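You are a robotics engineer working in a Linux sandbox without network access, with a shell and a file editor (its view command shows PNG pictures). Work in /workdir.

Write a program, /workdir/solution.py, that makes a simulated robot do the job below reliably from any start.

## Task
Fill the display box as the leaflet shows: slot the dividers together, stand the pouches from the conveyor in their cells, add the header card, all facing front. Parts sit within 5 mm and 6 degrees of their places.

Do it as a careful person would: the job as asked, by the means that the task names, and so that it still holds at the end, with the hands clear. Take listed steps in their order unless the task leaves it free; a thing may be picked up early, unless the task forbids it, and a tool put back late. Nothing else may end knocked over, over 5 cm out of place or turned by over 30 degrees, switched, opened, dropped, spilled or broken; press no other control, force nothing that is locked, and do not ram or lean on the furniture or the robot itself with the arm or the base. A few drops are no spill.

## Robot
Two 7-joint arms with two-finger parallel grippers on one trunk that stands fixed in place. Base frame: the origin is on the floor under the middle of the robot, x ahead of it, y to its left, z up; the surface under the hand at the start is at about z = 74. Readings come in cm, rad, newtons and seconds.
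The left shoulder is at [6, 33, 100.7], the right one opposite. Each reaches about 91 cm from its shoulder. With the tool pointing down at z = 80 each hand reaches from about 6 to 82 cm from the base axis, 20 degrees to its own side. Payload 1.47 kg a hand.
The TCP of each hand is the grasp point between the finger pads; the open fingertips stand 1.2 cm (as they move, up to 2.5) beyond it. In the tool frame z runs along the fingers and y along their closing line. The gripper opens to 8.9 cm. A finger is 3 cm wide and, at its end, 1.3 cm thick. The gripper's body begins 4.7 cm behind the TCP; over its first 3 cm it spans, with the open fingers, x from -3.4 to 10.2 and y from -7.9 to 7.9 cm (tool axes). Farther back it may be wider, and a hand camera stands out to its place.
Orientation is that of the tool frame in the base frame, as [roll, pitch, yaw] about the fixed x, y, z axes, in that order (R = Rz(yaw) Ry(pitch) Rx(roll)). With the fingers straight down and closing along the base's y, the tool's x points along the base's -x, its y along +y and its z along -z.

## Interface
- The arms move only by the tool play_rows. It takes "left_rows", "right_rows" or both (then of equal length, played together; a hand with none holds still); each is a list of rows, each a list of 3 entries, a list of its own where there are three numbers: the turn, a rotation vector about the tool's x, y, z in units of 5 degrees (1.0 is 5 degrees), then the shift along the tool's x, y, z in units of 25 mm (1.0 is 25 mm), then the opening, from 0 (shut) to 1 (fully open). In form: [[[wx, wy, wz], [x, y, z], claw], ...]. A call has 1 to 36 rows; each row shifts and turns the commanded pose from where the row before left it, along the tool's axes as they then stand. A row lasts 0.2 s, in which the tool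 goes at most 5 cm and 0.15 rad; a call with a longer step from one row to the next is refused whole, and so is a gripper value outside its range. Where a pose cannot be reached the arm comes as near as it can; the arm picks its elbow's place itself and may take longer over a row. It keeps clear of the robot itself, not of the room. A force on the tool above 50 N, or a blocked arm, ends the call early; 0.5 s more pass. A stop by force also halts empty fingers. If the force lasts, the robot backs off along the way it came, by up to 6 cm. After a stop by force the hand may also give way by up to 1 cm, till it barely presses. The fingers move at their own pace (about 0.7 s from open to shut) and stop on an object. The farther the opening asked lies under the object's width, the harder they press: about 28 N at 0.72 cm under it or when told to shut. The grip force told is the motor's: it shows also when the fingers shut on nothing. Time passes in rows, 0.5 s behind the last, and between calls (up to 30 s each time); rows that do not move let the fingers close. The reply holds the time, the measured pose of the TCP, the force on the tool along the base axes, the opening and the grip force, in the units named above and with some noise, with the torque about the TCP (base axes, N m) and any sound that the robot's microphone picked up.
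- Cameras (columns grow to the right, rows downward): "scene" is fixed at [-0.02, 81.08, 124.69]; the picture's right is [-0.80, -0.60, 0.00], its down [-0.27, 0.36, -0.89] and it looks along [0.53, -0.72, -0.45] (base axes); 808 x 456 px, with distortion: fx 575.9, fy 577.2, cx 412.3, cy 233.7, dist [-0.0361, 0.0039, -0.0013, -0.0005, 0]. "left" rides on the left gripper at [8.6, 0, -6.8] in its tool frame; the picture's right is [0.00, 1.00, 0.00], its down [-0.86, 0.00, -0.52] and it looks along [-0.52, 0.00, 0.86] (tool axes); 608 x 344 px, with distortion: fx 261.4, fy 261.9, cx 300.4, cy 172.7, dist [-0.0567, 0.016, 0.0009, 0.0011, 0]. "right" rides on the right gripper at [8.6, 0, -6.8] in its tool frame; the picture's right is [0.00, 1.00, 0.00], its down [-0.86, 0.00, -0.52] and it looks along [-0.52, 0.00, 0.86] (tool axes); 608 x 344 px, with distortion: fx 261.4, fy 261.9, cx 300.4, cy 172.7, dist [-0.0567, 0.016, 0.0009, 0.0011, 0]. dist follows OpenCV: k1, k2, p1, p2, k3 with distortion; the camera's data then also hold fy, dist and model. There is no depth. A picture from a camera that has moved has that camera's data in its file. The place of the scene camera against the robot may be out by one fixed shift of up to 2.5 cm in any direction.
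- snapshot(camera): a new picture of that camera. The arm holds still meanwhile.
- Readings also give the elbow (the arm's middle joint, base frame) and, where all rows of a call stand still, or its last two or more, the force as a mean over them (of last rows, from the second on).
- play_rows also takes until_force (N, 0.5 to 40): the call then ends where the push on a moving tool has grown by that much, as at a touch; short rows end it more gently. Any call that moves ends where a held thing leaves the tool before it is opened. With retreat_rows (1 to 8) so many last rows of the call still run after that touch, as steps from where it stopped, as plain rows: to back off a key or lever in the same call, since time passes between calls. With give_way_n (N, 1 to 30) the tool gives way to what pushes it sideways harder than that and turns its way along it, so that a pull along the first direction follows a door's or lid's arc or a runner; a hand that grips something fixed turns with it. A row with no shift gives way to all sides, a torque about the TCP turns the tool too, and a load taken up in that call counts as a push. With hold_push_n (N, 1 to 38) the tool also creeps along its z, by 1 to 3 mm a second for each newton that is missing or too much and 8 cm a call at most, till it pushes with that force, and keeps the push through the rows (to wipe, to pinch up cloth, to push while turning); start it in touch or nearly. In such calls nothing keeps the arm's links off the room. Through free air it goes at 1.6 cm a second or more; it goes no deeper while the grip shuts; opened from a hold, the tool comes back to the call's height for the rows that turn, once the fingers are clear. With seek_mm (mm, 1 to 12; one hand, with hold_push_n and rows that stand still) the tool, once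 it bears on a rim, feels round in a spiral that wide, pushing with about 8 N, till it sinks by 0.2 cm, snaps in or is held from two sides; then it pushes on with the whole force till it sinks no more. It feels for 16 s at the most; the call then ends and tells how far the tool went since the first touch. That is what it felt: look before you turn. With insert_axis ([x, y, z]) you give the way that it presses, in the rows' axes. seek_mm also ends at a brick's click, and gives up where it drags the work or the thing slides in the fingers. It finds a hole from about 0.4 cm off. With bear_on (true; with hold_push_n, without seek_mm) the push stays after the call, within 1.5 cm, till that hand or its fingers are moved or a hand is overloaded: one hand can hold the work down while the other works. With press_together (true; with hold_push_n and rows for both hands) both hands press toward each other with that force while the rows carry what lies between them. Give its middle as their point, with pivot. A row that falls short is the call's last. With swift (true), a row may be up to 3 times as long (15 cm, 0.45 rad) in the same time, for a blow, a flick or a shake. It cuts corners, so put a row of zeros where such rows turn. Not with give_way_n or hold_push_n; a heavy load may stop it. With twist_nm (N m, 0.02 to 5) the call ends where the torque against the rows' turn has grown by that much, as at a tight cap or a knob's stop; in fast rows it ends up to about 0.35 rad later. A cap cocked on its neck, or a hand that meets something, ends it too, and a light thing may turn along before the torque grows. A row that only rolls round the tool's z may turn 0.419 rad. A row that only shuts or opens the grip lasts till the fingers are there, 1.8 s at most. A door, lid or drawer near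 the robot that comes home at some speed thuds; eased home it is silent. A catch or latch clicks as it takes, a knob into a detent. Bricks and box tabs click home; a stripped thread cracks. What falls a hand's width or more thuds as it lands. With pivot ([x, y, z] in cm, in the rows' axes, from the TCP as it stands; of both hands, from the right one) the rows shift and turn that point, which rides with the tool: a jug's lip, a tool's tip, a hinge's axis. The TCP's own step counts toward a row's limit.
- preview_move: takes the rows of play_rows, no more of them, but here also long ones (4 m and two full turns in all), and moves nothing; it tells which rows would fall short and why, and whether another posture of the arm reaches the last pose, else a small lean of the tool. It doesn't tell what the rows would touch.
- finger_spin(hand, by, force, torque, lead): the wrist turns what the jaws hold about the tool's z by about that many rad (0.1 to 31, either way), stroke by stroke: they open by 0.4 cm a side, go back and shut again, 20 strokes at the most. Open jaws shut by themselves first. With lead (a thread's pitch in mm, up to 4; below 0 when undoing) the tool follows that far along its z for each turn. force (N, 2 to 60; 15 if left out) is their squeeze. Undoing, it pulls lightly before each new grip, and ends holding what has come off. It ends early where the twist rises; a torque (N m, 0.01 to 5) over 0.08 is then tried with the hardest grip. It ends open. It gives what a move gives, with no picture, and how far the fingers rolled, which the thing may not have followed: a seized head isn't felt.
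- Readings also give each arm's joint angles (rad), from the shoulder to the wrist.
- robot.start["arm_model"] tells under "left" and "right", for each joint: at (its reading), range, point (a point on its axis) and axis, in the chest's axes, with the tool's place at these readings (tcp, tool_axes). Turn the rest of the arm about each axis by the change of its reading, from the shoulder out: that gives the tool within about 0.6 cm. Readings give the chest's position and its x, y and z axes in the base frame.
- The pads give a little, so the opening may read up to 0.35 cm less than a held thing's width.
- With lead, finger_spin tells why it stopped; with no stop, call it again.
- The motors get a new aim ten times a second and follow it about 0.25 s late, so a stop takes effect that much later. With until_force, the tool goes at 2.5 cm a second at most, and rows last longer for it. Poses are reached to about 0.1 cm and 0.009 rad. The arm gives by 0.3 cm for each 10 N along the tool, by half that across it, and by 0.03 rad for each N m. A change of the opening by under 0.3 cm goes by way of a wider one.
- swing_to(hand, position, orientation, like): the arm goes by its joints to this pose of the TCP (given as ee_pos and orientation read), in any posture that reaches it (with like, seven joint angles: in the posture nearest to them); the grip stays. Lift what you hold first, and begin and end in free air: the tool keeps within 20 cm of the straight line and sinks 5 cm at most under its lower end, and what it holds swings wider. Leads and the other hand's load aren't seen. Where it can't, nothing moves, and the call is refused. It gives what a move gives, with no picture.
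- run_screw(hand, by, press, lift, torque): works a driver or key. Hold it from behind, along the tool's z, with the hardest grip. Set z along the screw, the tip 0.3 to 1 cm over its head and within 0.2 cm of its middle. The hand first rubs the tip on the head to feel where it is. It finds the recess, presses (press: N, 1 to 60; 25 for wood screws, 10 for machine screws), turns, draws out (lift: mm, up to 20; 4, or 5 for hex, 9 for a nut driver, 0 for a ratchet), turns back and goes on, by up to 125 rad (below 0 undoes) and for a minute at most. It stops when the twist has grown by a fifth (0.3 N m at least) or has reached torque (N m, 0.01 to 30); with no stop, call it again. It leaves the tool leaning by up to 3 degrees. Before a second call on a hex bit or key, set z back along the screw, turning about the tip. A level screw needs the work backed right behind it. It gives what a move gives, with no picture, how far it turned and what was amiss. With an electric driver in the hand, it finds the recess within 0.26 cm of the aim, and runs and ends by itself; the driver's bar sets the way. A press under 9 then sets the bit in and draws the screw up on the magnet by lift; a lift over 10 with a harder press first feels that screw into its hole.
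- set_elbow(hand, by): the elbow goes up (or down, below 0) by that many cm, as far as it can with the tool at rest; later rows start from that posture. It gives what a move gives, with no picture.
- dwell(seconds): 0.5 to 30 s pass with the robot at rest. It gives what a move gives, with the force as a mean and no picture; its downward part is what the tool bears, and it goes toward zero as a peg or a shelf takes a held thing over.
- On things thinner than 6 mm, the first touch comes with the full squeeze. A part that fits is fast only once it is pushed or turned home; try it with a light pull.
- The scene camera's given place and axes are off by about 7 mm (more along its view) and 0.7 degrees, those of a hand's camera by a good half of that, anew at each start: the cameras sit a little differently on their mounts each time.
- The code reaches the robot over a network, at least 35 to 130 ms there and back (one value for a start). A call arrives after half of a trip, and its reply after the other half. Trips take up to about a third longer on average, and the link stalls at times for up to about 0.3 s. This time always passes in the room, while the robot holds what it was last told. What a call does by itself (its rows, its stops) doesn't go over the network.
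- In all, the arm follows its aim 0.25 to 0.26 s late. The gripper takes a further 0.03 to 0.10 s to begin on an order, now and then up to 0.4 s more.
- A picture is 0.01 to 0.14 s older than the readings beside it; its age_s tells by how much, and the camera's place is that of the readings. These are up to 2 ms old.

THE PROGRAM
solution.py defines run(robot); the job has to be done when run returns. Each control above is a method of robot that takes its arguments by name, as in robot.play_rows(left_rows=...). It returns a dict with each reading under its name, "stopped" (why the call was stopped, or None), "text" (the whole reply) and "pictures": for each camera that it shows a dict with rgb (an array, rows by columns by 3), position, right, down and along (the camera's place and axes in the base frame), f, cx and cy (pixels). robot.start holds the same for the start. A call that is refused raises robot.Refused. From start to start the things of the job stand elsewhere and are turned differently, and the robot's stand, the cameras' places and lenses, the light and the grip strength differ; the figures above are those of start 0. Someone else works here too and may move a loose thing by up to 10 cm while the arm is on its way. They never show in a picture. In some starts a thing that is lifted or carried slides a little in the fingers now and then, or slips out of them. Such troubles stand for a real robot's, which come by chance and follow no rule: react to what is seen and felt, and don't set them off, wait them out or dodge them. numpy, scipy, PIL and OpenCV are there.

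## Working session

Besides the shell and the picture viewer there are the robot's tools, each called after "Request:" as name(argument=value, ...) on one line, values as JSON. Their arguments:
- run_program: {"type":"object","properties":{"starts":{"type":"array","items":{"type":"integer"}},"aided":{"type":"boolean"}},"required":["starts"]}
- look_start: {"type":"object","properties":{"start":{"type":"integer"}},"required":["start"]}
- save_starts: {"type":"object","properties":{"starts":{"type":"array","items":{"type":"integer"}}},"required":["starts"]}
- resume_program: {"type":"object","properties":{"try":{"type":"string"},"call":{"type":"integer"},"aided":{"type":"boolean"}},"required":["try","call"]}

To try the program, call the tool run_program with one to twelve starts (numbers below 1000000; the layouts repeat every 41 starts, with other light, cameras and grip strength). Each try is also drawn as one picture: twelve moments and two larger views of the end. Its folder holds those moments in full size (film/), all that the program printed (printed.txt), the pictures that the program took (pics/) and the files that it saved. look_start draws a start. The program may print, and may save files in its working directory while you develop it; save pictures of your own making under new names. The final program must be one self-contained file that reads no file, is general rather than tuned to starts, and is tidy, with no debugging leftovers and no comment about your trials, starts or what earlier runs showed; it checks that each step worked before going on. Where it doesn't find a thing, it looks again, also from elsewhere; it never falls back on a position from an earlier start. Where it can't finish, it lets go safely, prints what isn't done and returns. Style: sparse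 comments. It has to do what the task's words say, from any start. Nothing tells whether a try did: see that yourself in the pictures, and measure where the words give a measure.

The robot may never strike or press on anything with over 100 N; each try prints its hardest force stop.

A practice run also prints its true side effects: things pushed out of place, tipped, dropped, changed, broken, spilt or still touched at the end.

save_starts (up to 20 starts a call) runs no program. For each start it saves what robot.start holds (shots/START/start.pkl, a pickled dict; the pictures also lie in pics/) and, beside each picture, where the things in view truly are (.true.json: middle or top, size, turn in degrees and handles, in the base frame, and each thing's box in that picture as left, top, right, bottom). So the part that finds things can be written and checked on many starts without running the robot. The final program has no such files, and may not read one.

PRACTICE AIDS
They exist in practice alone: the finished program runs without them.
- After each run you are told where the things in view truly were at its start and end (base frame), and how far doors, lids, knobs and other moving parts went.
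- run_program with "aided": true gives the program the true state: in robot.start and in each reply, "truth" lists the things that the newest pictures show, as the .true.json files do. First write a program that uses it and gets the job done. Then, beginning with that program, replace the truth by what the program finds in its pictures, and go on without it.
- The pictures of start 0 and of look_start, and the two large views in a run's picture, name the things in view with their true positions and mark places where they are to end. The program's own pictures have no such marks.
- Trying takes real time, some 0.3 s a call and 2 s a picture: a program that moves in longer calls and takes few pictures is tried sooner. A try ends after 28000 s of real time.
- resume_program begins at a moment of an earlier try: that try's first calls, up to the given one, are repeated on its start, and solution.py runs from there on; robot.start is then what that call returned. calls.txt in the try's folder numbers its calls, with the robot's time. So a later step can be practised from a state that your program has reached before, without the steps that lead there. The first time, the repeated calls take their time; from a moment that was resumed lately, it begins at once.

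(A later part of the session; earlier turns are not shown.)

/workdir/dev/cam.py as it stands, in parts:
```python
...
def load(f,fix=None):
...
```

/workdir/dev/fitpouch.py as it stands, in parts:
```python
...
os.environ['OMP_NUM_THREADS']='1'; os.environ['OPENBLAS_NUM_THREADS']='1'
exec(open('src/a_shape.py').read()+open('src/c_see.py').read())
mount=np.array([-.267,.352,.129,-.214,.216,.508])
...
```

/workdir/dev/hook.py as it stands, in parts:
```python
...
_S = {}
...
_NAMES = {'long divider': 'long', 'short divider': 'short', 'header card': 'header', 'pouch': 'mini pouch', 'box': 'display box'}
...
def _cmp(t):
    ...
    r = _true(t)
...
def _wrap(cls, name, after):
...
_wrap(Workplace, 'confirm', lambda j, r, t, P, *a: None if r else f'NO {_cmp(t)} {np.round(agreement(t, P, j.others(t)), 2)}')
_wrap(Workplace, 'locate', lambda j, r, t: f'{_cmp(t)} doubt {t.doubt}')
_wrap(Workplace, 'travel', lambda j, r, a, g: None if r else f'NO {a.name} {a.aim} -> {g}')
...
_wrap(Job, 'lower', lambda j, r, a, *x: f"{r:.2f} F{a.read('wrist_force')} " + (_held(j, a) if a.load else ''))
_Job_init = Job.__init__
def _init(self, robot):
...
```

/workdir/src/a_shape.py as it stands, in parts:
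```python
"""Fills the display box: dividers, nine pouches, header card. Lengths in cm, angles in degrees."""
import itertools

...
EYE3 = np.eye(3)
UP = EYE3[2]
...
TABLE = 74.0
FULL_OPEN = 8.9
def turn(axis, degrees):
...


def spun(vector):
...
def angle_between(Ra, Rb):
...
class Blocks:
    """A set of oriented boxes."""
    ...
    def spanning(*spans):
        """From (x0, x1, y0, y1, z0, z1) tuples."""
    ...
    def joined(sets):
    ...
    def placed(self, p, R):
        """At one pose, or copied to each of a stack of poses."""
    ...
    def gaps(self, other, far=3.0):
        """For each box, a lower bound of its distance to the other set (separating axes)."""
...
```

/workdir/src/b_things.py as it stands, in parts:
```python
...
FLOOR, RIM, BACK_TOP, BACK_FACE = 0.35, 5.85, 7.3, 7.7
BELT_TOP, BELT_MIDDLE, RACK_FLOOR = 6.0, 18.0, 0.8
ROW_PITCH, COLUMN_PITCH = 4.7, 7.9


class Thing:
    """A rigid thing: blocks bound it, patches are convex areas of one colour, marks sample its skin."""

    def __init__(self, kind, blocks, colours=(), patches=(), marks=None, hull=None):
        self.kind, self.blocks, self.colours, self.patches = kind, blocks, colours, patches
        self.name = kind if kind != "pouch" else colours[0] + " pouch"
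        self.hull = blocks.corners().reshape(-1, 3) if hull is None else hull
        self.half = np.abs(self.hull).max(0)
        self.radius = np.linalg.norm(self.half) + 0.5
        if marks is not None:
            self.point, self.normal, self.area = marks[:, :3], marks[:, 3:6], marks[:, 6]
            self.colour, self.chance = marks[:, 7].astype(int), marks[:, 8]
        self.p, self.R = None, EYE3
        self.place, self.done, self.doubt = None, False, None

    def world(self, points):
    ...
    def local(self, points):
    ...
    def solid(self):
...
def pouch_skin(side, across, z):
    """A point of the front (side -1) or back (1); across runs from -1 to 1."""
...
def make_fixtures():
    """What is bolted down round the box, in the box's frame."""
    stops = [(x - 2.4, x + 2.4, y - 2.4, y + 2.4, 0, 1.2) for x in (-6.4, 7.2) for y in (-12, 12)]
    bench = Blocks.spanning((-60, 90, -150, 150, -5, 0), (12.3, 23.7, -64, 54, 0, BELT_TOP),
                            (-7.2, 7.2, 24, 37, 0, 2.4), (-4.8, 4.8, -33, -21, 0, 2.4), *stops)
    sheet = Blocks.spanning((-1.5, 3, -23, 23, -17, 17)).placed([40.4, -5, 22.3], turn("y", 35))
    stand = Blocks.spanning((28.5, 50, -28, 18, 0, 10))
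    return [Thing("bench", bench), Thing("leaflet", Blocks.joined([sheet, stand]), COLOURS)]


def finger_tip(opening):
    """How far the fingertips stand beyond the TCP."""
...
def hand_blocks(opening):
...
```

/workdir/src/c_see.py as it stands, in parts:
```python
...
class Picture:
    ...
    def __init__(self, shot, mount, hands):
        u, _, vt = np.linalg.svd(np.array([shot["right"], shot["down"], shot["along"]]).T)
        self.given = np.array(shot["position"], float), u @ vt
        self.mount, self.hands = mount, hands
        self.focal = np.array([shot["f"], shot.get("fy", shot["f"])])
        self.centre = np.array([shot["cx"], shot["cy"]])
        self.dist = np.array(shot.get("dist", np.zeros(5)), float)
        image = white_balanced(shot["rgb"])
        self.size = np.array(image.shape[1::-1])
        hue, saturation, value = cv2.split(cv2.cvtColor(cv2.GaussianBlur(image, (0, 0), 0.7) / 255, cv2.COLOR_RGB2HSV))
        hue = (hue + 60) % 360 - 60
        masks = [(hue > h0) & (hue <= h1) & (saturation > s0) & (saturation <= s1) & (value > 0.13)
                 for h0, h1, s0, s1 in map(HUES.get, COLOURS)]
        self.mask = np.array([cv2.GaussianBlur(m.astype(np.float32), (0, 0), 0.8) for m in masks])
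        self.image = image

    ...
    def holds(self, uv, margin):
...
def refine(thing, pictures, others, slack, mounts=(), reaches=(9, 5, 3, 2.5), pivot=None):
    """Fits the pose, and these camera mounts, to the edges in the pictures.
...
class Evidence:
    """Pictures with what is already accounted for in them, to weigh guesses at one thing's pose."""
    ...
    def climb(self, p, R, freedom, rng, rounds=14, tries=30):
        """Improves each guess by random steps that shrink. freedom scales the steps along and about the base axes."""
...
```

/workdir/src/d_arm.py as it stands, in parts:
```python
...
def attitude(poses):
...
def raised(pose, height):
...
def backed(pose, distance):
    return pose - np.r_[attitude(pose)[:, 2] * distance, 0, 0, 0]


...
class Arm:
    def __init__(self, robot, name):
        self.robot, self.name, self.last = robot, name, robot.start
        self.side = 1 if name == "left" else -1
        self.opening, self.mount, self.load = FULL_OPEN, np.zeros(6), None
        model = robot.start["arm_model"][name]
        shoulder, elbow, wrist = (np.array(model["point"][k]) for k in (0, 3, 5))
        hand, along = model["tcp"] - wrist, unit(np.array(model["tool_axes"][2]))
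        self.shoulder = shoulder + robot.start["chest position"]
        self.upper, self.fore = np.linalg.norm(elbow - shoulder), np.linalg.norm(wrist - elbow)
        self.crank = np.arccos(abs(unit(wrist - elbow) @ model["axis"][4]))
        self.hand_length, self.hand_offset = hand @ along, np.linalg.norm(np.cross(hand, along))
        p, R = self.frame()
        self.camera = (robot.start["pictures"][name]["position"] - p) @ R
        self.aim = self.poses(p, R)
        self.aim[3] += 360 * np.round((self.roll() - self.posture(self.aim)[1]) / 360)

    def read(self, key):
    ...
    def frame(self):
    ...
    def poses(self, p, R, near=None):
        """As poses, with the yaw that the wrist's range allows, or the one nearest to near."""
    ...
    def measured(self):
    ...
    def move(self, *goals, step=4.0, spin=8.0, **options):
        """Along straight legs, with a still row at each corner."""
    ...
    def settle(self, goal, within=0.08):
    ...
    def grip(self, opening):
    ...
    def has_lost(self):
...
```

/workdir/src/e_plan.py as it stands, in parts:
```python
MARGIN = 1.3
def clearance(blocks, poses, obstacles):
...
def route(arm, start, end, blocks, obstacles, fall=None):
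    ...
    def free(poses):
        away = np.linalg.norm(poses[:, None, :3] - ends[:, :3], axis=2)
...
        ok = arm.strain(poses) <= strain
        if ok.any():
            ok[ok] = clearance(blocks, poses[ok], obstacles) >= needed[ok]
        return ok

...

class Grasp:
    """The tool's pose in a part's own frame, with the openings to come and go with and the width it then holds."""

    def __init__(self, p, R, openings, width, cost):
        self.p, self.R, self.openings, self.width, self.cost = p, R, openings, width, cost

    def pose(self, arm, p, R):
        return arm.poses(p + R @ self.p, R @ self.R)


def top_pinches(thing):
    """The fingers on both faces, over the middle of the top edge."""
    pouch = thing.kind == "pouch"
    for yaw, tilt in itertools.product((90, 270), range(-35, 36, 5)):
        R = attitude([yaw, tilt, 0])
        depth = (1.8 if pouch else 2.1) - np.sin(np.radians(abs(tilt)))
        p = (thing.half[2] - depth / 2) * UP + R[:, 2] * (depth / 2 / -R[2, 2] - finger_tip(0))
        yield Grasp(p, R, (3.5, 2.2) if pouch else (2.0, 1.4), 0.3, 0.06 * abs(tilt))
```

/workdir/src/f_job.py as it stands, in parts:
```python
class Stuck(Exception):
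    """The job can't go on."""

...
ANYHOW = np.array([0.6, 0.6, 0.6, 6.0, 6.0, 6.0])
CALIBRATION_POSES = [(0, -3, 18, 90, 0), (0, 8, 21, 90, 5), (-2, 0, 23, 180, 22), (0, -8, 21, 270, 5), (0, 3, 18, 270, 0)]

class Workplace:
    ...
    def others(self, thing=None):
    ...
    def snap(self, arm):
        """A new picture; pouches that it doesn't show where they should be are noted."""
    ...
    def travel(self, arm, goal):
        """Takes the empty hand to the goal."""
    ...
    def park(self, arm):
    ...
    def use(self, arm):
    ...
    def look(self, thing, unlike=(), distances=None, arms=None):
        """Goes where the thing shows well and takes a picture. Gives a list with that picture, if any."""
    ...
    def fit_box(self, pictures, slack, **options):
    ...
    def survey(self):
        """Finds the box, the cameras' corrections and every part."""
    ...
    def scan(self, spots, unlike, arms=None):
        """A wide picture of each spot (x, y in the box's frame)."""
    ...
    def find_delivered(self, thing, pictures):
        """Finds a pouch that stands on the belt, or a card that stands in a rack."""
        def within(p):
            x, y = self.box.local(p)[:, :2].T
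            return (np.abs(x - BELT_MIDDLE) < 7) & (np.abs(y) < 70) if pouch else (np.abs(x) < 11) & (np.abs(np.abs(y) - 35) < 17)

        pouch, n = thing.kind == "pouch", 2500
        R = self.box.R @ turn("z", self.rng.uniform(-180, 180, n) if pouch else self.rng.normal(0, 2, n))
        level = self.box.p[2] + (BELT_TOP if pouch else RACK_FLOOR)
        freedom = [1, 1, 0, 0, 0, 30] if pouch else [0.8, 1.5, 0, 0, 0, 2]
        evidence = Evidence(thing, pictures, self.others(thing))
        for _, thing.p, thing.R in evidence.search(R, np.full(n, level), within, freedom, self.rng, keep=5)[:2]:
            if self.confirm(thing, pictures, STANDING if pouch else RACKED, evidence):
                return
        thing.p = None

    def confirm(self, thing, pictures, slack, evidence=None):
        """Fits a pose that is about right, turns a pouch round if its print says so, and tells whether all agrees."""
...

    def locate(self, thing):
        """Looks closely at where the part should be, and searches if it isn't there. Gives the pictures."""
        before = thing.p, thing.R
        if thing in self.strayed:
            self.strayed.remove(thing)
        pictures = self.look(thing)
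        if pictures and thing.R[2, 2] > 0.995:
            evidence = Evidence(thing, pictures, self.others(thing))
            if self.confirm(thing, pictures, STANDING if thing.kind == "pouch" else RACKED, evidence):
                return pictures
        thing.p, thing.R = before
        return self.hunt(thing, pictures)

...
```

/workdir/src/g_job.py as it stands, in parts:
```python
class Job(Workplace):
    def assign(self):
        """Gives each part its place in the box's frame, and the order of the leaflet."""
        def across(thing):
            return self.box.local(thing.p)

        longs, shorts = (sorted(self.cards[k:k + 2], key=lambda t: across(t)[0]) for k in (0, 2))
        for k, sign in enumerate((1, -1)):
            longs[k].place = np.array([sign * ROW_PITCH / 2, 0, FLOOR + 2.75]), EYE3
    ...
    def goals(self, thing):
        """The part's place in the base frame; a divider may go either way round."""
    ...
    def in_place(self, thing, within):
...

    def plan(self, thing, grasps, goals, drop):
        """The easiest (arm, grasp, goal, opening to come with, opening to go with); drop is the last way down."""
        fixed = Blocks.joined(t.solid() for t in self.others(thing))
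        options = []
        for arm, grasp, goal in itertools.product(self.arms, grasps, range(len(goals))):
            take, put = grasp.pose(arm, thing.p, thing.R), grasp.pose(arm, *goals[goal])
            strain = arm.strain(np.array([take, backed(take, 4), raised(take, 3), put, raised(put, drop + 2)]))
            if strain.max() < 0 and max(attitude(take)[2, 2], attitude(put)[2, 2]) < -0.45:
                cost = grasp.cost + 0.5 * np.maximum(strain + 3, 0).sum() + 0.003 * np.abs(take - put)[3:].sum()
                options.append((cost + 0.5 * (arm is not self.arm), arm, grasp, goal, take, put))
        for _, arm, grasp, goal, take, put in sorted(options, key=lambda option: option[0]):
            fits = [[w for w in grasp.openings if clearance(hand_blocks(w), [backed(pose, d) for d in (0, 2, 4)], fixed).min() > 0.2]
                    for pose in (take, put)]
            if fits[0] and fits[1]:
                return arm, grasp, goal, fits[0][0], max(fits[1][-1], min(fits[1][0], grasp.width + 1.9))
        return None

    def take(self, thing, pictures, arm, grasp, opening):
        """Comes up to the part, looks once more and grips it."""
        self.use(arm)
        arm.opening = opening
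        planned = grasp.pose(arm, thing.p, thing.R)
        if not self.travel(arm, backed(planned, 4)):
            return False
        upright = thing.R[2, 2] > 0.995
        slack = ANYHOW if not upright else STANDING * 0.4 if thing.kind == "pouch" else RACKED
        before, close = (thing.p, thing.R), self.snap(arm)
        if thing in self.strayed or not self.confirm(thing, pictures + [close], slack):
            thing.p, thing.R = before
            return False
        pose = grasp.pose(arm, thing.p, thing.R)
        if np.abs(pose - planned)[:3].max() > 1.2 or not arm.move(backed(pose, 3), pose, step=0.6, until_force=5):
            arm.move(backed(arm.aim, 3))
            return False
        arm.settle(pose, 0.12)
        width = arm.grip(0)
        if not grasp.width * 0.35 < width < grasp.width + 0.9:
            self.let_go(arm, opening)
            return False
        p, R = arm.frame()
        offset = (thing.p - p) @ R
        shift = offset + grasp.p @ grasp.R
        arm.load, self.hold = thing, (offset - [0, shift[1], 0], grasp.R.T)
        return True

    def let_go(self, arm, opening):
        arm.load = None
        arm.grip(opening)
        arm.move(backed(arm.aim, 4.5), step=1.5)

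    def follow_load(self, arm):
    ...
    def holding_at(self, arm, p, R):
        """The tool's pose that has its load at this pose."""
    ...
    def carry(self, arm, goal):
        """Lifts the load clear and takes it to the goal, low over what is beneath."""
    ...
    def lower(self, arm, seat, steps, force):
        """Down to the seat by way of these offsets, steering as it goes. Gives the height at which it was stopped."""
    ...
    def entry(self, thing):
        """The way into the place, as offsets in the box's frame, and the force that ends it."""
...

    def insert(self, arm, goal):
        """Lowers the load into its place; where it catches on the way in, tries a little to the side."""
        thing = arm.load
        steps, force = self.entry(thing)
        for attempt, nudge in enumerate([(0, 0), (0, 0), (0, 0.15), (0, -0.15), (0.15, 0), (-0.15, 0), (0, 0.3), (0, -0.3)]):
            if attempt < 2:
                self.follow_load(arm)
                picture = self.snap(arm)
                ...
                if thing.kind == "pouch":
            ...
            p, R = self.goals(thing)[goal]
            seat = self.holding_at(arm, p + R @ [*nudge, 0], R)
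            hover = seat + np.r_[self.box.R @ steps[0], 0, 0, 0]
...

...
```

View /tmp/m.png

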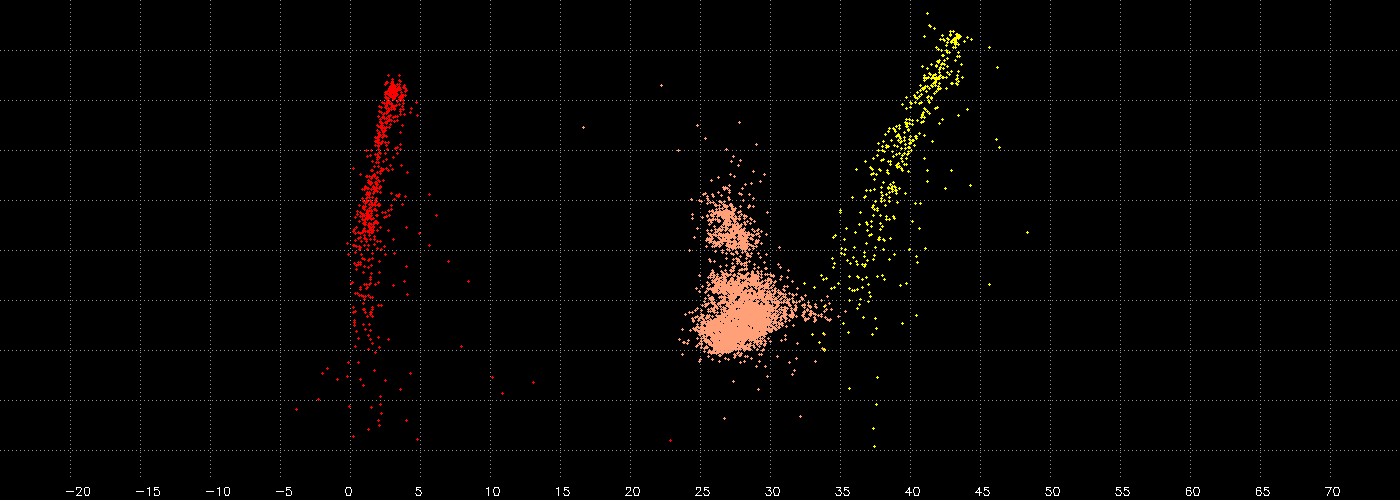

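```bash
cd /workdir && python3 - <<'P'
def sub(f,a,b,n=1):
    s=open(f).read(); assert a in s,(f,a); open(f,'w').write(s.replace(a,b) if n==0 else s.replace(a,b,n))
sub('src/c_see.py','''        hue = (hue + 60) % 360 - 60
''','''        hue = (hue + 60) % 360 - 60
        hue[(np.abs(hue - 34) < 4) & (saturation < 0.5) & (value < 0.55)] = 30  # card in the shade
''')
sub('src/b_things.py','(-7.2, 7.2, 24, 37, 0, 2.4), (-4.8, 4.8, -33, -21, 0, 2.4)','(-7.2, 7.2, 24, 37, 0, 2.7), (-4.8, 4.8, -33, -21, 0, 2.7)')
sub('src/d_arm.py','''    return pose - np.r_[attitude(pose)[:, 2] * distance, 0, 0, 0]''','''    return np.concatenate([pose[..., :3] - attitude(pose)[..., 2] * distance, pose[..., 3:]], -1)''')
sub('src/e_plan.py','''        needed = np.minimum(MARGIN, (room + 0.04 * away).min(1) - 0.05)
''','''        needed = np.minimum(MARGIN, (room + 0.04 * away + np.clip(-room, 0, 0.4 * away)).min(1) - 0.05)
''')
s=open('src/e_plan.py').read()
s=s[:s.index('class Grasp:')]+'''class Grasp:
    """The tool's pose in a part's own frame, with the openings to come and go with and the width it then holds."""

    def __init__(self, p, R, openings, width, cost):
        self.p, self.R, self.openings, self.width, self.cost = p, R, openings, width, cost

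    def pose(self, arm, p, R):
        return arm.poses(p + R @ self.p, R @ self.R)

    def effort(self, arm, p, R, rise):
        """How hard the arm finds it to hold the part there, and that much higher; inf where it can't."""
        pose = self.pose(arm, p, R)
        strain = arm.strain(np.array([pose, backed(pose, 4), raised(pose, rise)]))
        down = -attitude(pose)[..., 2, 2]
        able = (strain.max(0) < 0) & (down > 0.25)
        return np.where(able, 0.5 * np.maximum(strain + 3, 0).sum(0) + 2 * (1 - down), np.inf)

    def fitting(self, arm, p, R, obstacles):
        """The openings with which the hand can come to the part there."""
        pose = self.pose(arm, p, R)
        if clearance(hand_blocks(self.width), pose, obstacles)[0] < 0.02:
            return []
        return [w for w in self.openings if clearance(hand_blocks(w), [backed(pose, d) for d in (0, 2, 4)], obstacles).min() > 0.2]


def top_pinches(thing):
    """The fingers on both faces, over the middle of the top edge."""
    pouch, grasps = thing.kind == "pouch", []
    for yaw, tilt in itertools.product((90, 270), range(-35, 36, 5)):
        R = attitude([yaw, tilt, 0])
        depth = (1.8 if pouch else 2.1) - np.sin(np.radians(abs(tilt)))
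        p = (thing.half[2] - depth / 2) * UP + R[:, 2] * (depth / 2 / -R[2, 2] - finger_tip(0))
        grasps.append(Grasp(p, R, (3.5, 2.2) if pouch else (2.0, 1.4), 0.3, 0.05 * abs(tilt)))
    return grasps


def seam_clamps():
    """The fingers on a pouch's two side seams."""
    grasps = []
    for yaw, tilt, z, depth in itertools.product((0, 180), range(-165, 181, 15), (-2.5, -0.5, 2), (0.1, 0.6, 1.5)):
        R, width = attitude([yaw, tilt, 0]), 2 * pouch_skin(0, 1, z + 1)[1]
        grasps.append(Grasp(z * UP + R[:, 2] * (depth - finger_tip(width)), R, (FULL_OPEN, 8.0), width, 3 - depth + 0.1 * abs(z)))
    return grasps
'''
open('src/e_plan.py','w').write(s)

s=open('src/f_job.py').read()
s=s[:s.index('    def locate(self, thing):')]+'''    def locate(self, thing, pictures=()):
        """Looks closely at where the part should be, and searches if it isn't there. Gives the pictures."""
        before = thing.p, thing.R
        pictures = [*pictures, *self.look(thing, pictures)]
        evidence = Evidence(thing, pictures, self.others(thing))
        if not (self.is_upright(thing) and self.confirm(thing, pictures, thing.play, evidence)):
            thing.p, thing.R = before
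            pictures = self.hunt(thing, pictures)
        if thing in self.strayed:
            self.strayed.remove(thing)
        return pictures

    def is_upright(self, thing):
        return thing.R[2, 2] > (0.9999 if thing.kind == "pouch" else 0.99)

    def hunt(self, thing, pictures):
        """Searches for a part, lying or standing, in widening circles round its last known place."""
        last = thing.p, thing.R
        x, y, z = self.box.local(thing.p)
        rounds = [[(x, y)] * 2, [(x, y - 14), (x, y + 14), (x - 12, y), (x + 10, y)],
                  [(u, v) for u in (20, -2) for v in (-45, -15, 15, 45)]]
        for spots in rounds:
            thing.p = None
            self.unsurveyed = Blocks.spanning((x - 12, x + 12, y - 12, y + 12, 0, min(z + thing.half[2], 18)))
            for spot in spots:
                pictures = pictures + self.scan([spot], pictures[-2:])
            self.unsurveyed = Blocks.spanning()
            for score, thing.p, thing.R in self.search(thing, pictures, last)[:2]:
                if score < 600:
                    break
                close = self.look(thing)
                close += self.look(thing, close)
                if self.pin_down(thing, close + pictures[-3:]):
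                    return close
                pictures = pictures + close
        thing.p, thing.R = last
        raise Stuck(f"a {thing.name} is not in sight")

    def search(self, thing, pictures, last):
        def within(p):
            return (np.linalg.norm(p - last[0], axis=1) < 70) & (p[:, 2] > TABLE - 1) & (p[:, 2] < TABLE + 22)

        n, rng = 3000, self.rng
        lying = turn("y", rng.choice([-1, 1], n) * (99 if thing.kind == "pouch" else 90))
        R = np.concatenate([turn("z", rng.uniform(0, 360, n)), turn("z", rng.uniform(0, 360, n)) @ lying,
                            Rot.random(n, rng).as_matrix(), last[1] @ spun(rng.normal(0, 4, (n // 3, 3)))])
        levels = TABLE + rng.choice([0, 0, FLOOR, BELT_TOP, BELT_TOP, 2.7], len(R))
        return Evidence(thing, pictures, self.others(thing)).search(rng.permutation(R), levels, within, [1, 1, 1, 14, 14, 14], rng)

    def pin_down(self, thing, pictures):
        """Settles which way round a roughly found part is and fits it; tells whether all agrees."""
        evidence = Evidence(thing, pictures, self.others(thing))
        R = np.array([thing.R @ spun(180 * axis) for axis in (np.zeros(3), *EYE3)] * 2)
        p, R, scores = evidence.climb(np.tile(thing.p, (8, 1)), R, [0.9, 0.9, 0.9, 12, 12, 12], self.rng, rounds=20)
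        thing.p, thing.R = p[scores.argmax()], R[scores.argmax()]
        if not self.confirm(thing, pictures, ANYHOW):
            return False
        foot = thing.p[2] - thing.half[2] - TABLE
        level = min((0, FLOOR, BELT_TOP if thing.kind == "pouch" else RACK_FLOOR), key=lambda z: abs(z - foot))
        if thing.R[2, 2] > 0.996 and abs(foot - level) < 0.5:
            thing.p[2], thing.R = TABLE + level + thing.half[2], turn("z", np.degrees(np.arctan2(thing.R[1, 0], thing.R[0, 0])))
            return self.confirm(thing, pictures, thing.play, evidence)
        return True
'''
s=s.replace('''STANDING = np.array([1.0, 1.0, 0.004, 0.03, 0.03, 12.0])
RACKED = np.array([0.6, 0.6, 0.004, 0.02, 3.0, 2.0])
ANYHOW = np.array([0.6, 0.6, 0.6, 6.0, 6.0, 6.0])
''','').replace('STANDING if pouch else RACKED','thing.play')
open('src/f_job.py','w').write(s)
sub('src/b_things.py','''ROW_PITCH, COLUMN_PITCH = 4.7, 7.9
''','''ROW_PITCH, COLUMN_PITCH = 4.7, 7.9
# How far a pose may be off along and about a thing's own axes.
STANDING = np.array([1.0, 1.0, 0.004, 0.02, 0.02, 12.0])
RACKED = np.array([0.6, 0.6, 0.004, 0.02, 3.0, 2.0])
ANYHOW = np.array([0.6, 0.6, 0.6, 6.0, 6.0, 6.0])
''')
sub('src/b_things.py','''        self.place, self.done, self.doubt = None, False, None
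''','''        self.play = STANDING if kind == "pouch" else RACKED
        self.place, self.done, self.doubt = None, False, None
''')

s=open('src/g_job.py').read()
a=s.index('    def plan(self'); b=s.index('    def let_go(')
s=s[:a]+'''    def plans(self, thing, start, grasps, goals, rise, costs=0.0):
        """Ways to move the part from start to one of the goals, the easiest first."""
        fixed = Blocks.joined(t.solid() for t in self.others(thing))
        p, R = (np.array(column) for column in zip(*goals))
        options = []
        for arm, grasp in itertools.product(self.arms, grasps):
            cost = grasp.cost + grasp.effort(arm, *start, 3) + 0.5 * (arm is not self.arm)
            coming = grasp.fitting(arm, *start, fixed) if np.isfinite(cost) else []
            if coming:
                swing = np.abs(grasp.pose(arm, p, R) - grasp.pose(arm, *start))[:, 3:].sum(1)
                cost = cost + costs + grasp.effort(arm, p, R, rise) + 0.003 * swing
                options += [(cost[k], arm, grasp, goals[k], coming[0]) for k in np.flatnonzero(np.isfinite(cost))]
        for _, arm, grasp, goal, coming in sorted(options, key=lambda option: option[0])[:400]:
            going = grasp.fitting(arm, *goal, fixed)
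            if going:
                yield Plan(arm, grasp, goal, coming, max(going[-1], min(going[0], grasp.width + 1.9)))

    def direct_plan(self, thing, start):
        return next(self.plans(thing, start, top_pinches(thing), self.goals(thing), self.entry(thing)[0][0][2] + 2), None)

    def free_spots(self, pouch):
        """Poses on the belt or the table where the pouch could stand, and how hard it is to get it from there to its cell."""
        n = 900
        belt = self.rng.random(n) < 0.5
        xy = self.rng.uniform([-7, -55], [8, 48], (n, 2))
        xy[belt, 0] = self.rng.uniform(-1.5, 1.5, belt.sum()) + BELT_MIDDLE
        p, R = self.box.world(np.c_[xy, pouch.half[2] + BELT_TOP * belt]), turn("z", self.rng.uniform(0, 360, n))
        fixed = Blocks.joined(t.solid() for t in self.others(pouch))
        free = pouch.blocks.placed(p + 2 * UP, R).gaps(fixed).reshape(n, -1).min(1) > 1.9
        p, R = p[free], R[free]
        onward = [grasp.cost + grasp.effort(arm, p, R, 3) + grasp.effort(arm, *self.goals(pouch)[0], 9)
                  for arm in self.arms for grasp in top_pinches(pouch)]
        return list(zip(p, R)), np.min(onward, axis=0) + 0.06 * np.linalg.norm(p - pouch.p, axis=1)

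    def standing_plan(self, pouch):
        """A way to stand the pouch where it can be taken to its cell from."""
        spots, costs = self.free_spots(pouch)
        plans = self.plans(pouch, (pouch.p, pouch.R), top_pinches(pouch) + seam_clamps(), spots, 3, costs)
        return next((plan for plan in itertools.islice(plans, 40) if self.direct_plan(pouch, plan.goal)), None)

    def take(self, thing, pictures, plan):
        """Comes up to the part, looks once more and grips it."""
        arm, grasp = plan.arm, plan.grasp
        self.use(arm)
        arm.opening = plan.coming
        planned = grasp.pose(arm, thing.p, thing.R)
        if not self.travel(arm, backed(planned, 4)):
            return False
        before, close = (thing.p, thing.R), self.snap(arm)
        if thing in self.strayed or not self.confirm(thing, pictures + [close], 0.5 * (thing.play if self.is_upright(thing) else ANYHOW)):
            thing.p, thing.R = before
            return False
        pose = grasp.pose(arm, thing.p, thing.R)
        if np.abs(pose - planned)[:3].max() > 1.2 or not arm.move(backed(pose, 3), pose, step=0.6, until_force=5):
            arm.move(backed(arm.aim, 3))
            return False
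        arm.settle(pose, 0.12)
        if not -0.8 < arm.grip(0) - grasp.width < 0.9 or arm.read("width") < 0.1:
            self.let_go(arm, plan.coming)
            return False
        p, R = arm.frame()
        offset = (thing.p - p) @ R
        offset[1] = -(grasp.p @ grasp.R)[1]
        arm.load, arm.hold = thing, (offset, grasp.R.T)
        return True

'''+s[b:]
s=s.replace('self.hold','arm.hold').replace('arm.holding_at','self.holding_at')
a=s.index('    def insert(self'); 
s=s[:a]+'''    def check_hold(self, arm, picture):
        """Measures how a pouch has slid in the fingers."""
        pouch, (p, R) = arm.load, arm.frame()
        pinched = arm.read("width") < 2
        slack = [0.04, 0.2, 0.15, 1.0, 0.7, 0.7] if pinched else [0.3, 0.05, 0.3, 1.5, 4.0, 1.5]
        refine(pouch, [picture], self.others(pouch), slack, pivot=pouch.local(p + 1.6 * R[:, 2]))
        arm.hold = (pouch.p - p) @ R, R.T @ pouch.R

    def insert(self, arm, goal):
        """Takes the load to its place and lowers it in; where it catches on the way in, tries a little to the side."""
        thing, (steps, force) = arm.load, self.entry(arm.load)
        way = min(range(len(self.goals(thing))), key=lambda k: angle_between(self.goals(thing)[k][1], goal[1]))
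        if not self.carry(arm, self.holding_at(arm, goal[0] + self.box.R @ steps[0], goal[1])):
            return False
        for attempt, nudge in enumerate([(0, 0), (0, 0), (0, 0.15), (0, -0.15), (0.15, 0), (-0.15, 0), (0, 0.3), (0, -0.3)]):
            if attempt < 2:
                self.follow_load(arm)
                picture = self.snap(arm)
                self.fit_box([picture], [0.04, 0.04, 0.002, 0.002, 0.002, 0.1], reaches=(3, 2.5))
                if thing.kind == "pouch":
                    self.check_hold(arm, picture)
            p, R = self.goals(thing)[way]
            seat = self.holding_at(arm, p + R @ [*nudge, 0], R)
            hover = seat + np.r_[self.box.R @ steps[0], 0, 0, 0]
            arm.settle(hover)
            height = self.lower(arm, seat, steps[1:], force)
            if arm.has_lost() or height < 1.5:
                return not arm.has_lost()
            arm.move(np.r_[arm.aim[:2], hover[2], arm.aim[3:]], hover, step=1)
        return False

    def stand(self, arm, goal):
        """Takes the load to a free spot and lowers it till it touches."""
        if not self.carry(arm, self.holding_at(arm, goal[0] + 2 * UP, goal[1])):
            return False
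        if arm.load.kind == "pouch":
            self.follow_load(arm)
            self.check_hold(arm, self.snap(arm))
        seat = self.holding_at(arm, *goal)
        arm.settle(raised(seat, 2), 0.2)
        return self.lower(arm, seat, [(0, 0, 0.8), (0, 0, -1)], 3) < 1.5 and not arm.has_lost()

    def press_home(self, arm, thing):
        """Presses on a divider's top edge with shut fingers; true if the edge is as low as it should be."""
        touch = np.r_[self.goals(thing)[0][0] + (thing.half[2] + finger_tip(0)) * UP, arm.aim[3], 0, 0]
        arm.opening = 0
        arm.move(np.r_[touch[:2], arm.aim[2], touch[3:]])
        height = self.lower(arm, touch, [(0, 0, 1.6), (0, 0, 0.6), (0, 0, -0.8)], 8)
        arm.move(raised(touch, max(height, 0) + 3), step=1.5)
        return abs(height) < 0.3

    def bring(self, thing, pictures, plan, put):
        """Grips the part, has put take it to the plan's goal and lets go. True if that is where it was left."""
        arm = plan.arm
        if not self.take(thing, pictures, plan):
            return False
        origin = thing.p, thing.R
        left_at = plan.goal if put(arm, plan.goal) else None
        if left_at is None and not arm.has_lost() and self.stand(arm, origin):
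            left_at = origin
        if left_at is None and not arm.has_lost():
            raise Stuck(f"a {thing.name} can't be put down")
        self.follow_load(arm)
        if left_at is None:
            left_at = next((spot for spot in (plan.goal, origin) if np.linalg.norm((spot[0] - thing.p)[:2]) < 1.5), None)
        self.let_go(arm, plan.going)
        if left_at is None:
            arm.move(raised(arm.aim, 5))
            self.hunt(thing, [])
        else:
            thing.p, thing.R = left_at
        return left_at is plan.goal

    def fit(self, thing):
        """Gets one part into its place, whatever it takes on the way."""
        pictures = []
        for attempt in range(10):
            pictures = self.locate(thing, pictures)
            if self.in_place(thing, 0.33 + 0.01 * attempt):
                return
            while self.strayed:
                self.locate(self.strayed[0])
            plan, put = self.direct_plan(thing, (thing.p, thing.R)), self.insert
            if plan is None and thing.kind == "pouch":
                plan, put = self.standing_plan(thing), self.stand
            if plan is None:
                raise Stuck(f"a {thing.name} can't be reached")
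            brought, pictures = self.bring(thing, pictures, plan, put), []
            if brought and "divider" in thing.kind:
                if self.press_home(plan.arm, thing):
                    return
                self.hunt(thing, [])
            elif brought:
                pictures = [self.snap(plan.arm)]
        raise Stuck(f"a {thing.name} won't go into its place")

    def run(self):
        self.survey()
        for thing in self.assign():
            self.fit(thing)
            thing.done = True
        self.park(self.arm)


def run(robot):
    job = Job(robot)
    try:
        job.run()
    except Stuck as trouble:
        print("Stopped:", trouble)
'''
s=s.replace('class Job(Workplace):','''Plan = collections.namedtuple("Plan", "arm grasp goal coming going")


class Job(Workplace):''')
open('src/g_job.py','w').write(s)
sub('src/a_shape.py','import itertools','import collections\nimport itertools')
sub('src/d_arm.py','self.opening, self.mount, self.load = FULL_OPEN, np.zeros(6), None','self.opening, self.mount, self.load, self.hold = FULL_OPEN, np.zeros(6), None, None')

h=open('dev/hook.py').read()
a=h.index("_wrap(Workplace, 'locate'"); b=h.index("_Job_init =")
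h=h[:a]+'''_wrap(Workplace, 'locate', lambda j, r, t, *a: f'{_cmp(t)} doubt {t.doubt[[0,1,4,5]]}')
_wrap(Workplace, 'search', lambda j, r, t, *a: ' | '.join(f'{s:.0f} {j.box.local(p).round(1)} t{np.degrees(np.arccos(R[2,2])):.0f}' for s, p, R in r[:3]) + f' TRUE {[(u["centre"],u["yaw"],u["tilt"]) for u in _S["robot"].truth if _NAMES[t.kind] in u["name"] and (u["tilt"] > 3 or u["centre"][2] < 79.7)]}')
_wrap(Workplace, 'pin_down', lambda j, r, t, *a: f'{r} {_cmp(t)}')
_wrap(Workplace, 'travel', lambda j, r, a, g: None if r else f'NO {a.name} {a.aim} -> {g}')
_wrap(Workplace, 'look', lambda j, r, t, *a: None if r else f'NO {t.name}')
_wrap(Job, 'standing_plan', lambda j, r, t: f'{r and (r.arm.name, r.grasp.pose(r.arm, t.p, t.R), r.grasp.pose(r.arm, *r.goal), r.grasp.p)}')
_wrap(Job, 'take', lambda j, r, t, P, p: f"{r} {p.arm.name} {p.arm.aim[3:].round()} {_cmp(t)} w{p.arm.read('width')} {[t.name for t in j.strayed] or ''}")
def _held(j, a):
    j.follow_load(a); return f"{_cmp(a.load)} w{a.read('width')}"
_wrap(Job, 'carry', lambda j, r, a, g: f'{r} {_held(j, a)}')
_wrap(Job, 'lower', lambda j, r, a, *x: f"{r:.2f} F{a.read('wrist_force')} " + (_held(j, a) if a.load else ''))
_wrap(Arm, 'grip', lambda a, r, w: (_S.update(gt=_S['robot'].t, gp=a.aim.copy()) if w == 0 else None))
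def _slip(a, r):
    if r and _S.get('said') != _S['gt']:
        _S['said'] = _S['gt']; return f"SLIP {a.load.name} after {_S['robot'].t - _S['gt']:.1f} s, moved {(a.measured() - _S['gp'])[:3]}"
_wrap(Arm, 'has_lost', _slip)
'''+h[b:]
open('dev/hook.py','w').write(h)
P
./build.sh dev/hook.py
```

```text
(no output)
```

Request:
run_program(starts=[0,4], aided=true)

```text
start 0: the program ran to its end; ended at 88 s after 37 calls; force stops 0; side effects: none; picture: runs/012_start0/film.png
truly, at the start (base frame, cm): long divider strip middle [31.5, 35.5, 77.5], turned -90.0 degrees; short divider strip middle [34.0, -22.0, 77.6], turned -90.0 degrees; long divider strip middle [37.0, 35.5, 77.5], turned -90.0 degrees; short divider strip middle [40.0, -22.0, 77.6], turned -90.0 degrees; header card middle [42.9, 35.5, 83.8], turned -90.0 degrees; mini pouch middle [55.0, 44.3, 85.5], turned -106.0 degrees; mini pouch middle [54.7, 34.6, 85.5], turned -90.0 degrees; mini pouch middle [54.8, 22.5, 85.5], turned -82.0 degrees; mini pouch middle [54.9, 12.7, 85.5], turned -87.0 degrees; mini pouch middle [53.7, 3.6, 85.5], turned 39.0 degrees; mini pouch middle [55.0, -6.5, 85.5], turned -97.0 degrees; mini pouch middle [54.8, -17.5, 85.5], turned -87.0 degrees; mini pouch middle [54.9, -29.1, 85.5], turned -87.0 degrees; mini pouch middle [53.6, -45.4, 85.5], turned -109.0 degrees; display box middle [37.4, 5.0, 77.7], turned -90.0 degrees; display leaflet middle [77.4, 0.0, 96.3], turned -90.0 degrees
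truly, at the end (base frame, cm): long divider strip middle [31.5, 35.5, 77.5], turned -90.0 degrees; short divider strip middle [34.0, -22.0, 77.6], turned -90.0 degrees; long divider strip middle [37.0, 35.5, 77.5], turned -90.0 degrees; short divider strip middle [40.0, -22.0, 77.6], turned -90.0 degrees; header card middle [42.9, 35.5, 83.8], turned -90.0 degrees; mini pouch middle [55.0, 44.3, 85.5], turned -106.0 degrees; mini pouch middle [54.7, 34.6, 85.5], turned -90.0 degrees; mini pouch middle [54.8, 22.5, 85.5], turned -82.0 degrees; mini pouch middle [54.9, 12.7, 85.5], turned -87.0 degrees; mini pouch middle [53.7, 3.6, 85.5], turned 39.0 degrees; mini pouch middle [55.0, -6.5, 85.5], turned -97.0 degrees; mini pouch middle [54.8, -17.5, 85.5], turned -87.0 degrees; mini pouch middle [54.9, -29.1, 85.5], turned -87.0 degrees; mini pouch middle [53.6, -45.4, 85.5], turned -109.0 degrees

start 4: the program ran to its end; ended at 88 s after 37 calls; force stops 0; side effects: none; picture: runs/012_start4/film.png
truly, at the start (base frame, cm): long divider strip middle [41.5, 40.5, 77.5], turned -90.0 degrees; short divider strip middle [44.0, -17.0, 77.6], turned -90.0 degrees; long divider strip middle [47.0, 40.5, 77.5], turned -90.0 degrees; short divider strip middle [50.0, -17.0, 77.6], turned -90.0 degrees; header card middle [52.9, 40.5, 83.8], turned -90.0 degrees; mini pouch middle [65.4, 47.3, 85.5], turned -100.0 degrees; mini pouch middle [65.0, 38.5, 85.5], turned -91.0 degrees; mini pouch middle [65.0, 28.5, 85.5], turned -84.0 degrees; mini pouch middle [65.0, 17.5, 85.5], turned -93.0 degrees; mini pouch middle [65.0, 8.5, 85.5], turned -87.0 degrees; mini pouch middle [64.8, -1.4, 85.5], turned -101.0 degrees; mini pouch middle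 [66.2, -11.8, 85.5], turned -90.0 degrees; mini pouch middle [66.1, -22.0, 85.5], turned -150.0 degrees; mini pouch middle [66.1, -36.4, 85.5], turned -64.0 degrees; display box middle [47.4, 10.0, 77.7], turned -90.0 degrees
truly, at the end (base frame, cm): long divider strip middle [41.5, 40.5, 77.5], turned -90.0 degrees; short divider strip middle [44.0, -17.0, 77.6], turned -90.0 degrees; long divider strip middle [47.0, 40.5, 77.5], turned -90.0 degrees; short divider strip middle [50.0, -17.0, 77.6], turned -90.0 degrees; header card middle [52.9, 40.5, 83.8], turned -90.0 degrees; mini pouch middle [65.4, 47.3, 85.5], turned -100.0 degrees; mini pouch middle [65.0, 38.5, 85.5], turned -91.0 degrees; mini pouch middle [65.0, 28.5, 85.5], turned -84.0 degrees; mini pouch middle [65.0, 17.5, 85.5], turned -93.0 degrees; mini pouch middle [65.0, 8.5, 85.5], turned -87.0 degrees; mini pouch middle [64.8, -1.4, 85.5], turned -101.0 degrees; mini pouch middle [66.2, -11.8, 85.5], turned -90.0 degrees; mini pouch middle [66.1, -22.0, 85.5], turned -150.0 degrees; mini pouch middle [66.1, -36.4, 85.5], turned -64.0 degrees; display box middle [47.4, 10.0, 77.7], turned -90.0 degrees; nut pouch middle [23.8, -92.5, 92.8], turned -87.0 degrees
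```

```bash
cd /workdir; cat runs/012_start0/printed.txt | cut -c1-240 | grep -v '^ *$' | tail -22
```

```text
  File "solution.py", line 1206, in fit
    plan, put = self.direct_plan(thing, (thing.p, thing.R)), self.insert
                ~~~~~~~~~~~~~~~~^^^^^^^^^^^^^^^^^^^^^^^^^^^
  File "solution.py", line 1030, in direct_plan
    return next(self.plans(thing, start, top_pinches(thing), self.goals(thing), self.entry(thing)[0][0][2] + 2), None)
  File "solution.py", line 1022, in plans
    cost = cost + costs + grasp.effort(arm, p, R, rise) + 0.003 * swing
                          ~~~~~~~~~~~~^^^^^^^^^^^^^^^^^
  File "solution.py", line 704, in effort
    strain = arm.strain(np.array([pose, backed(pose, 4), raised(pose, rise)]))
  File "solution.py", line 572, in strain
    spare, roll, bend = self.posture(poses)
                        ~~~~~~~~~~~~^^^^^^^
  File "solution.py", line 555, in posture
    R = attitude(poses)
  File "solution.py", line 495, in attitude
    return Rot.from_euler("ZXY", angles, degrees=True).as_matrix()
           ~~~~~~~~~~~~~~^^^^^^^^^^^^^^^^^^^^^^^^^^^^^
  File "scipy/spatial/transform/_rotation.pyx", line 1428, in scipy.spatial.transform._rotation.Rotation.from_euler
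  File "scipy/spatial/transform/_rotation.pyx", line 541, in scipy.spatial.transform._rotation._format_angles
ValueError: Expected `angles` to be at most 2-dimensional with width equal to number of axes specified, got (3, 2, 3) for shape
  88.0 c37 p17 END cpu 53
```

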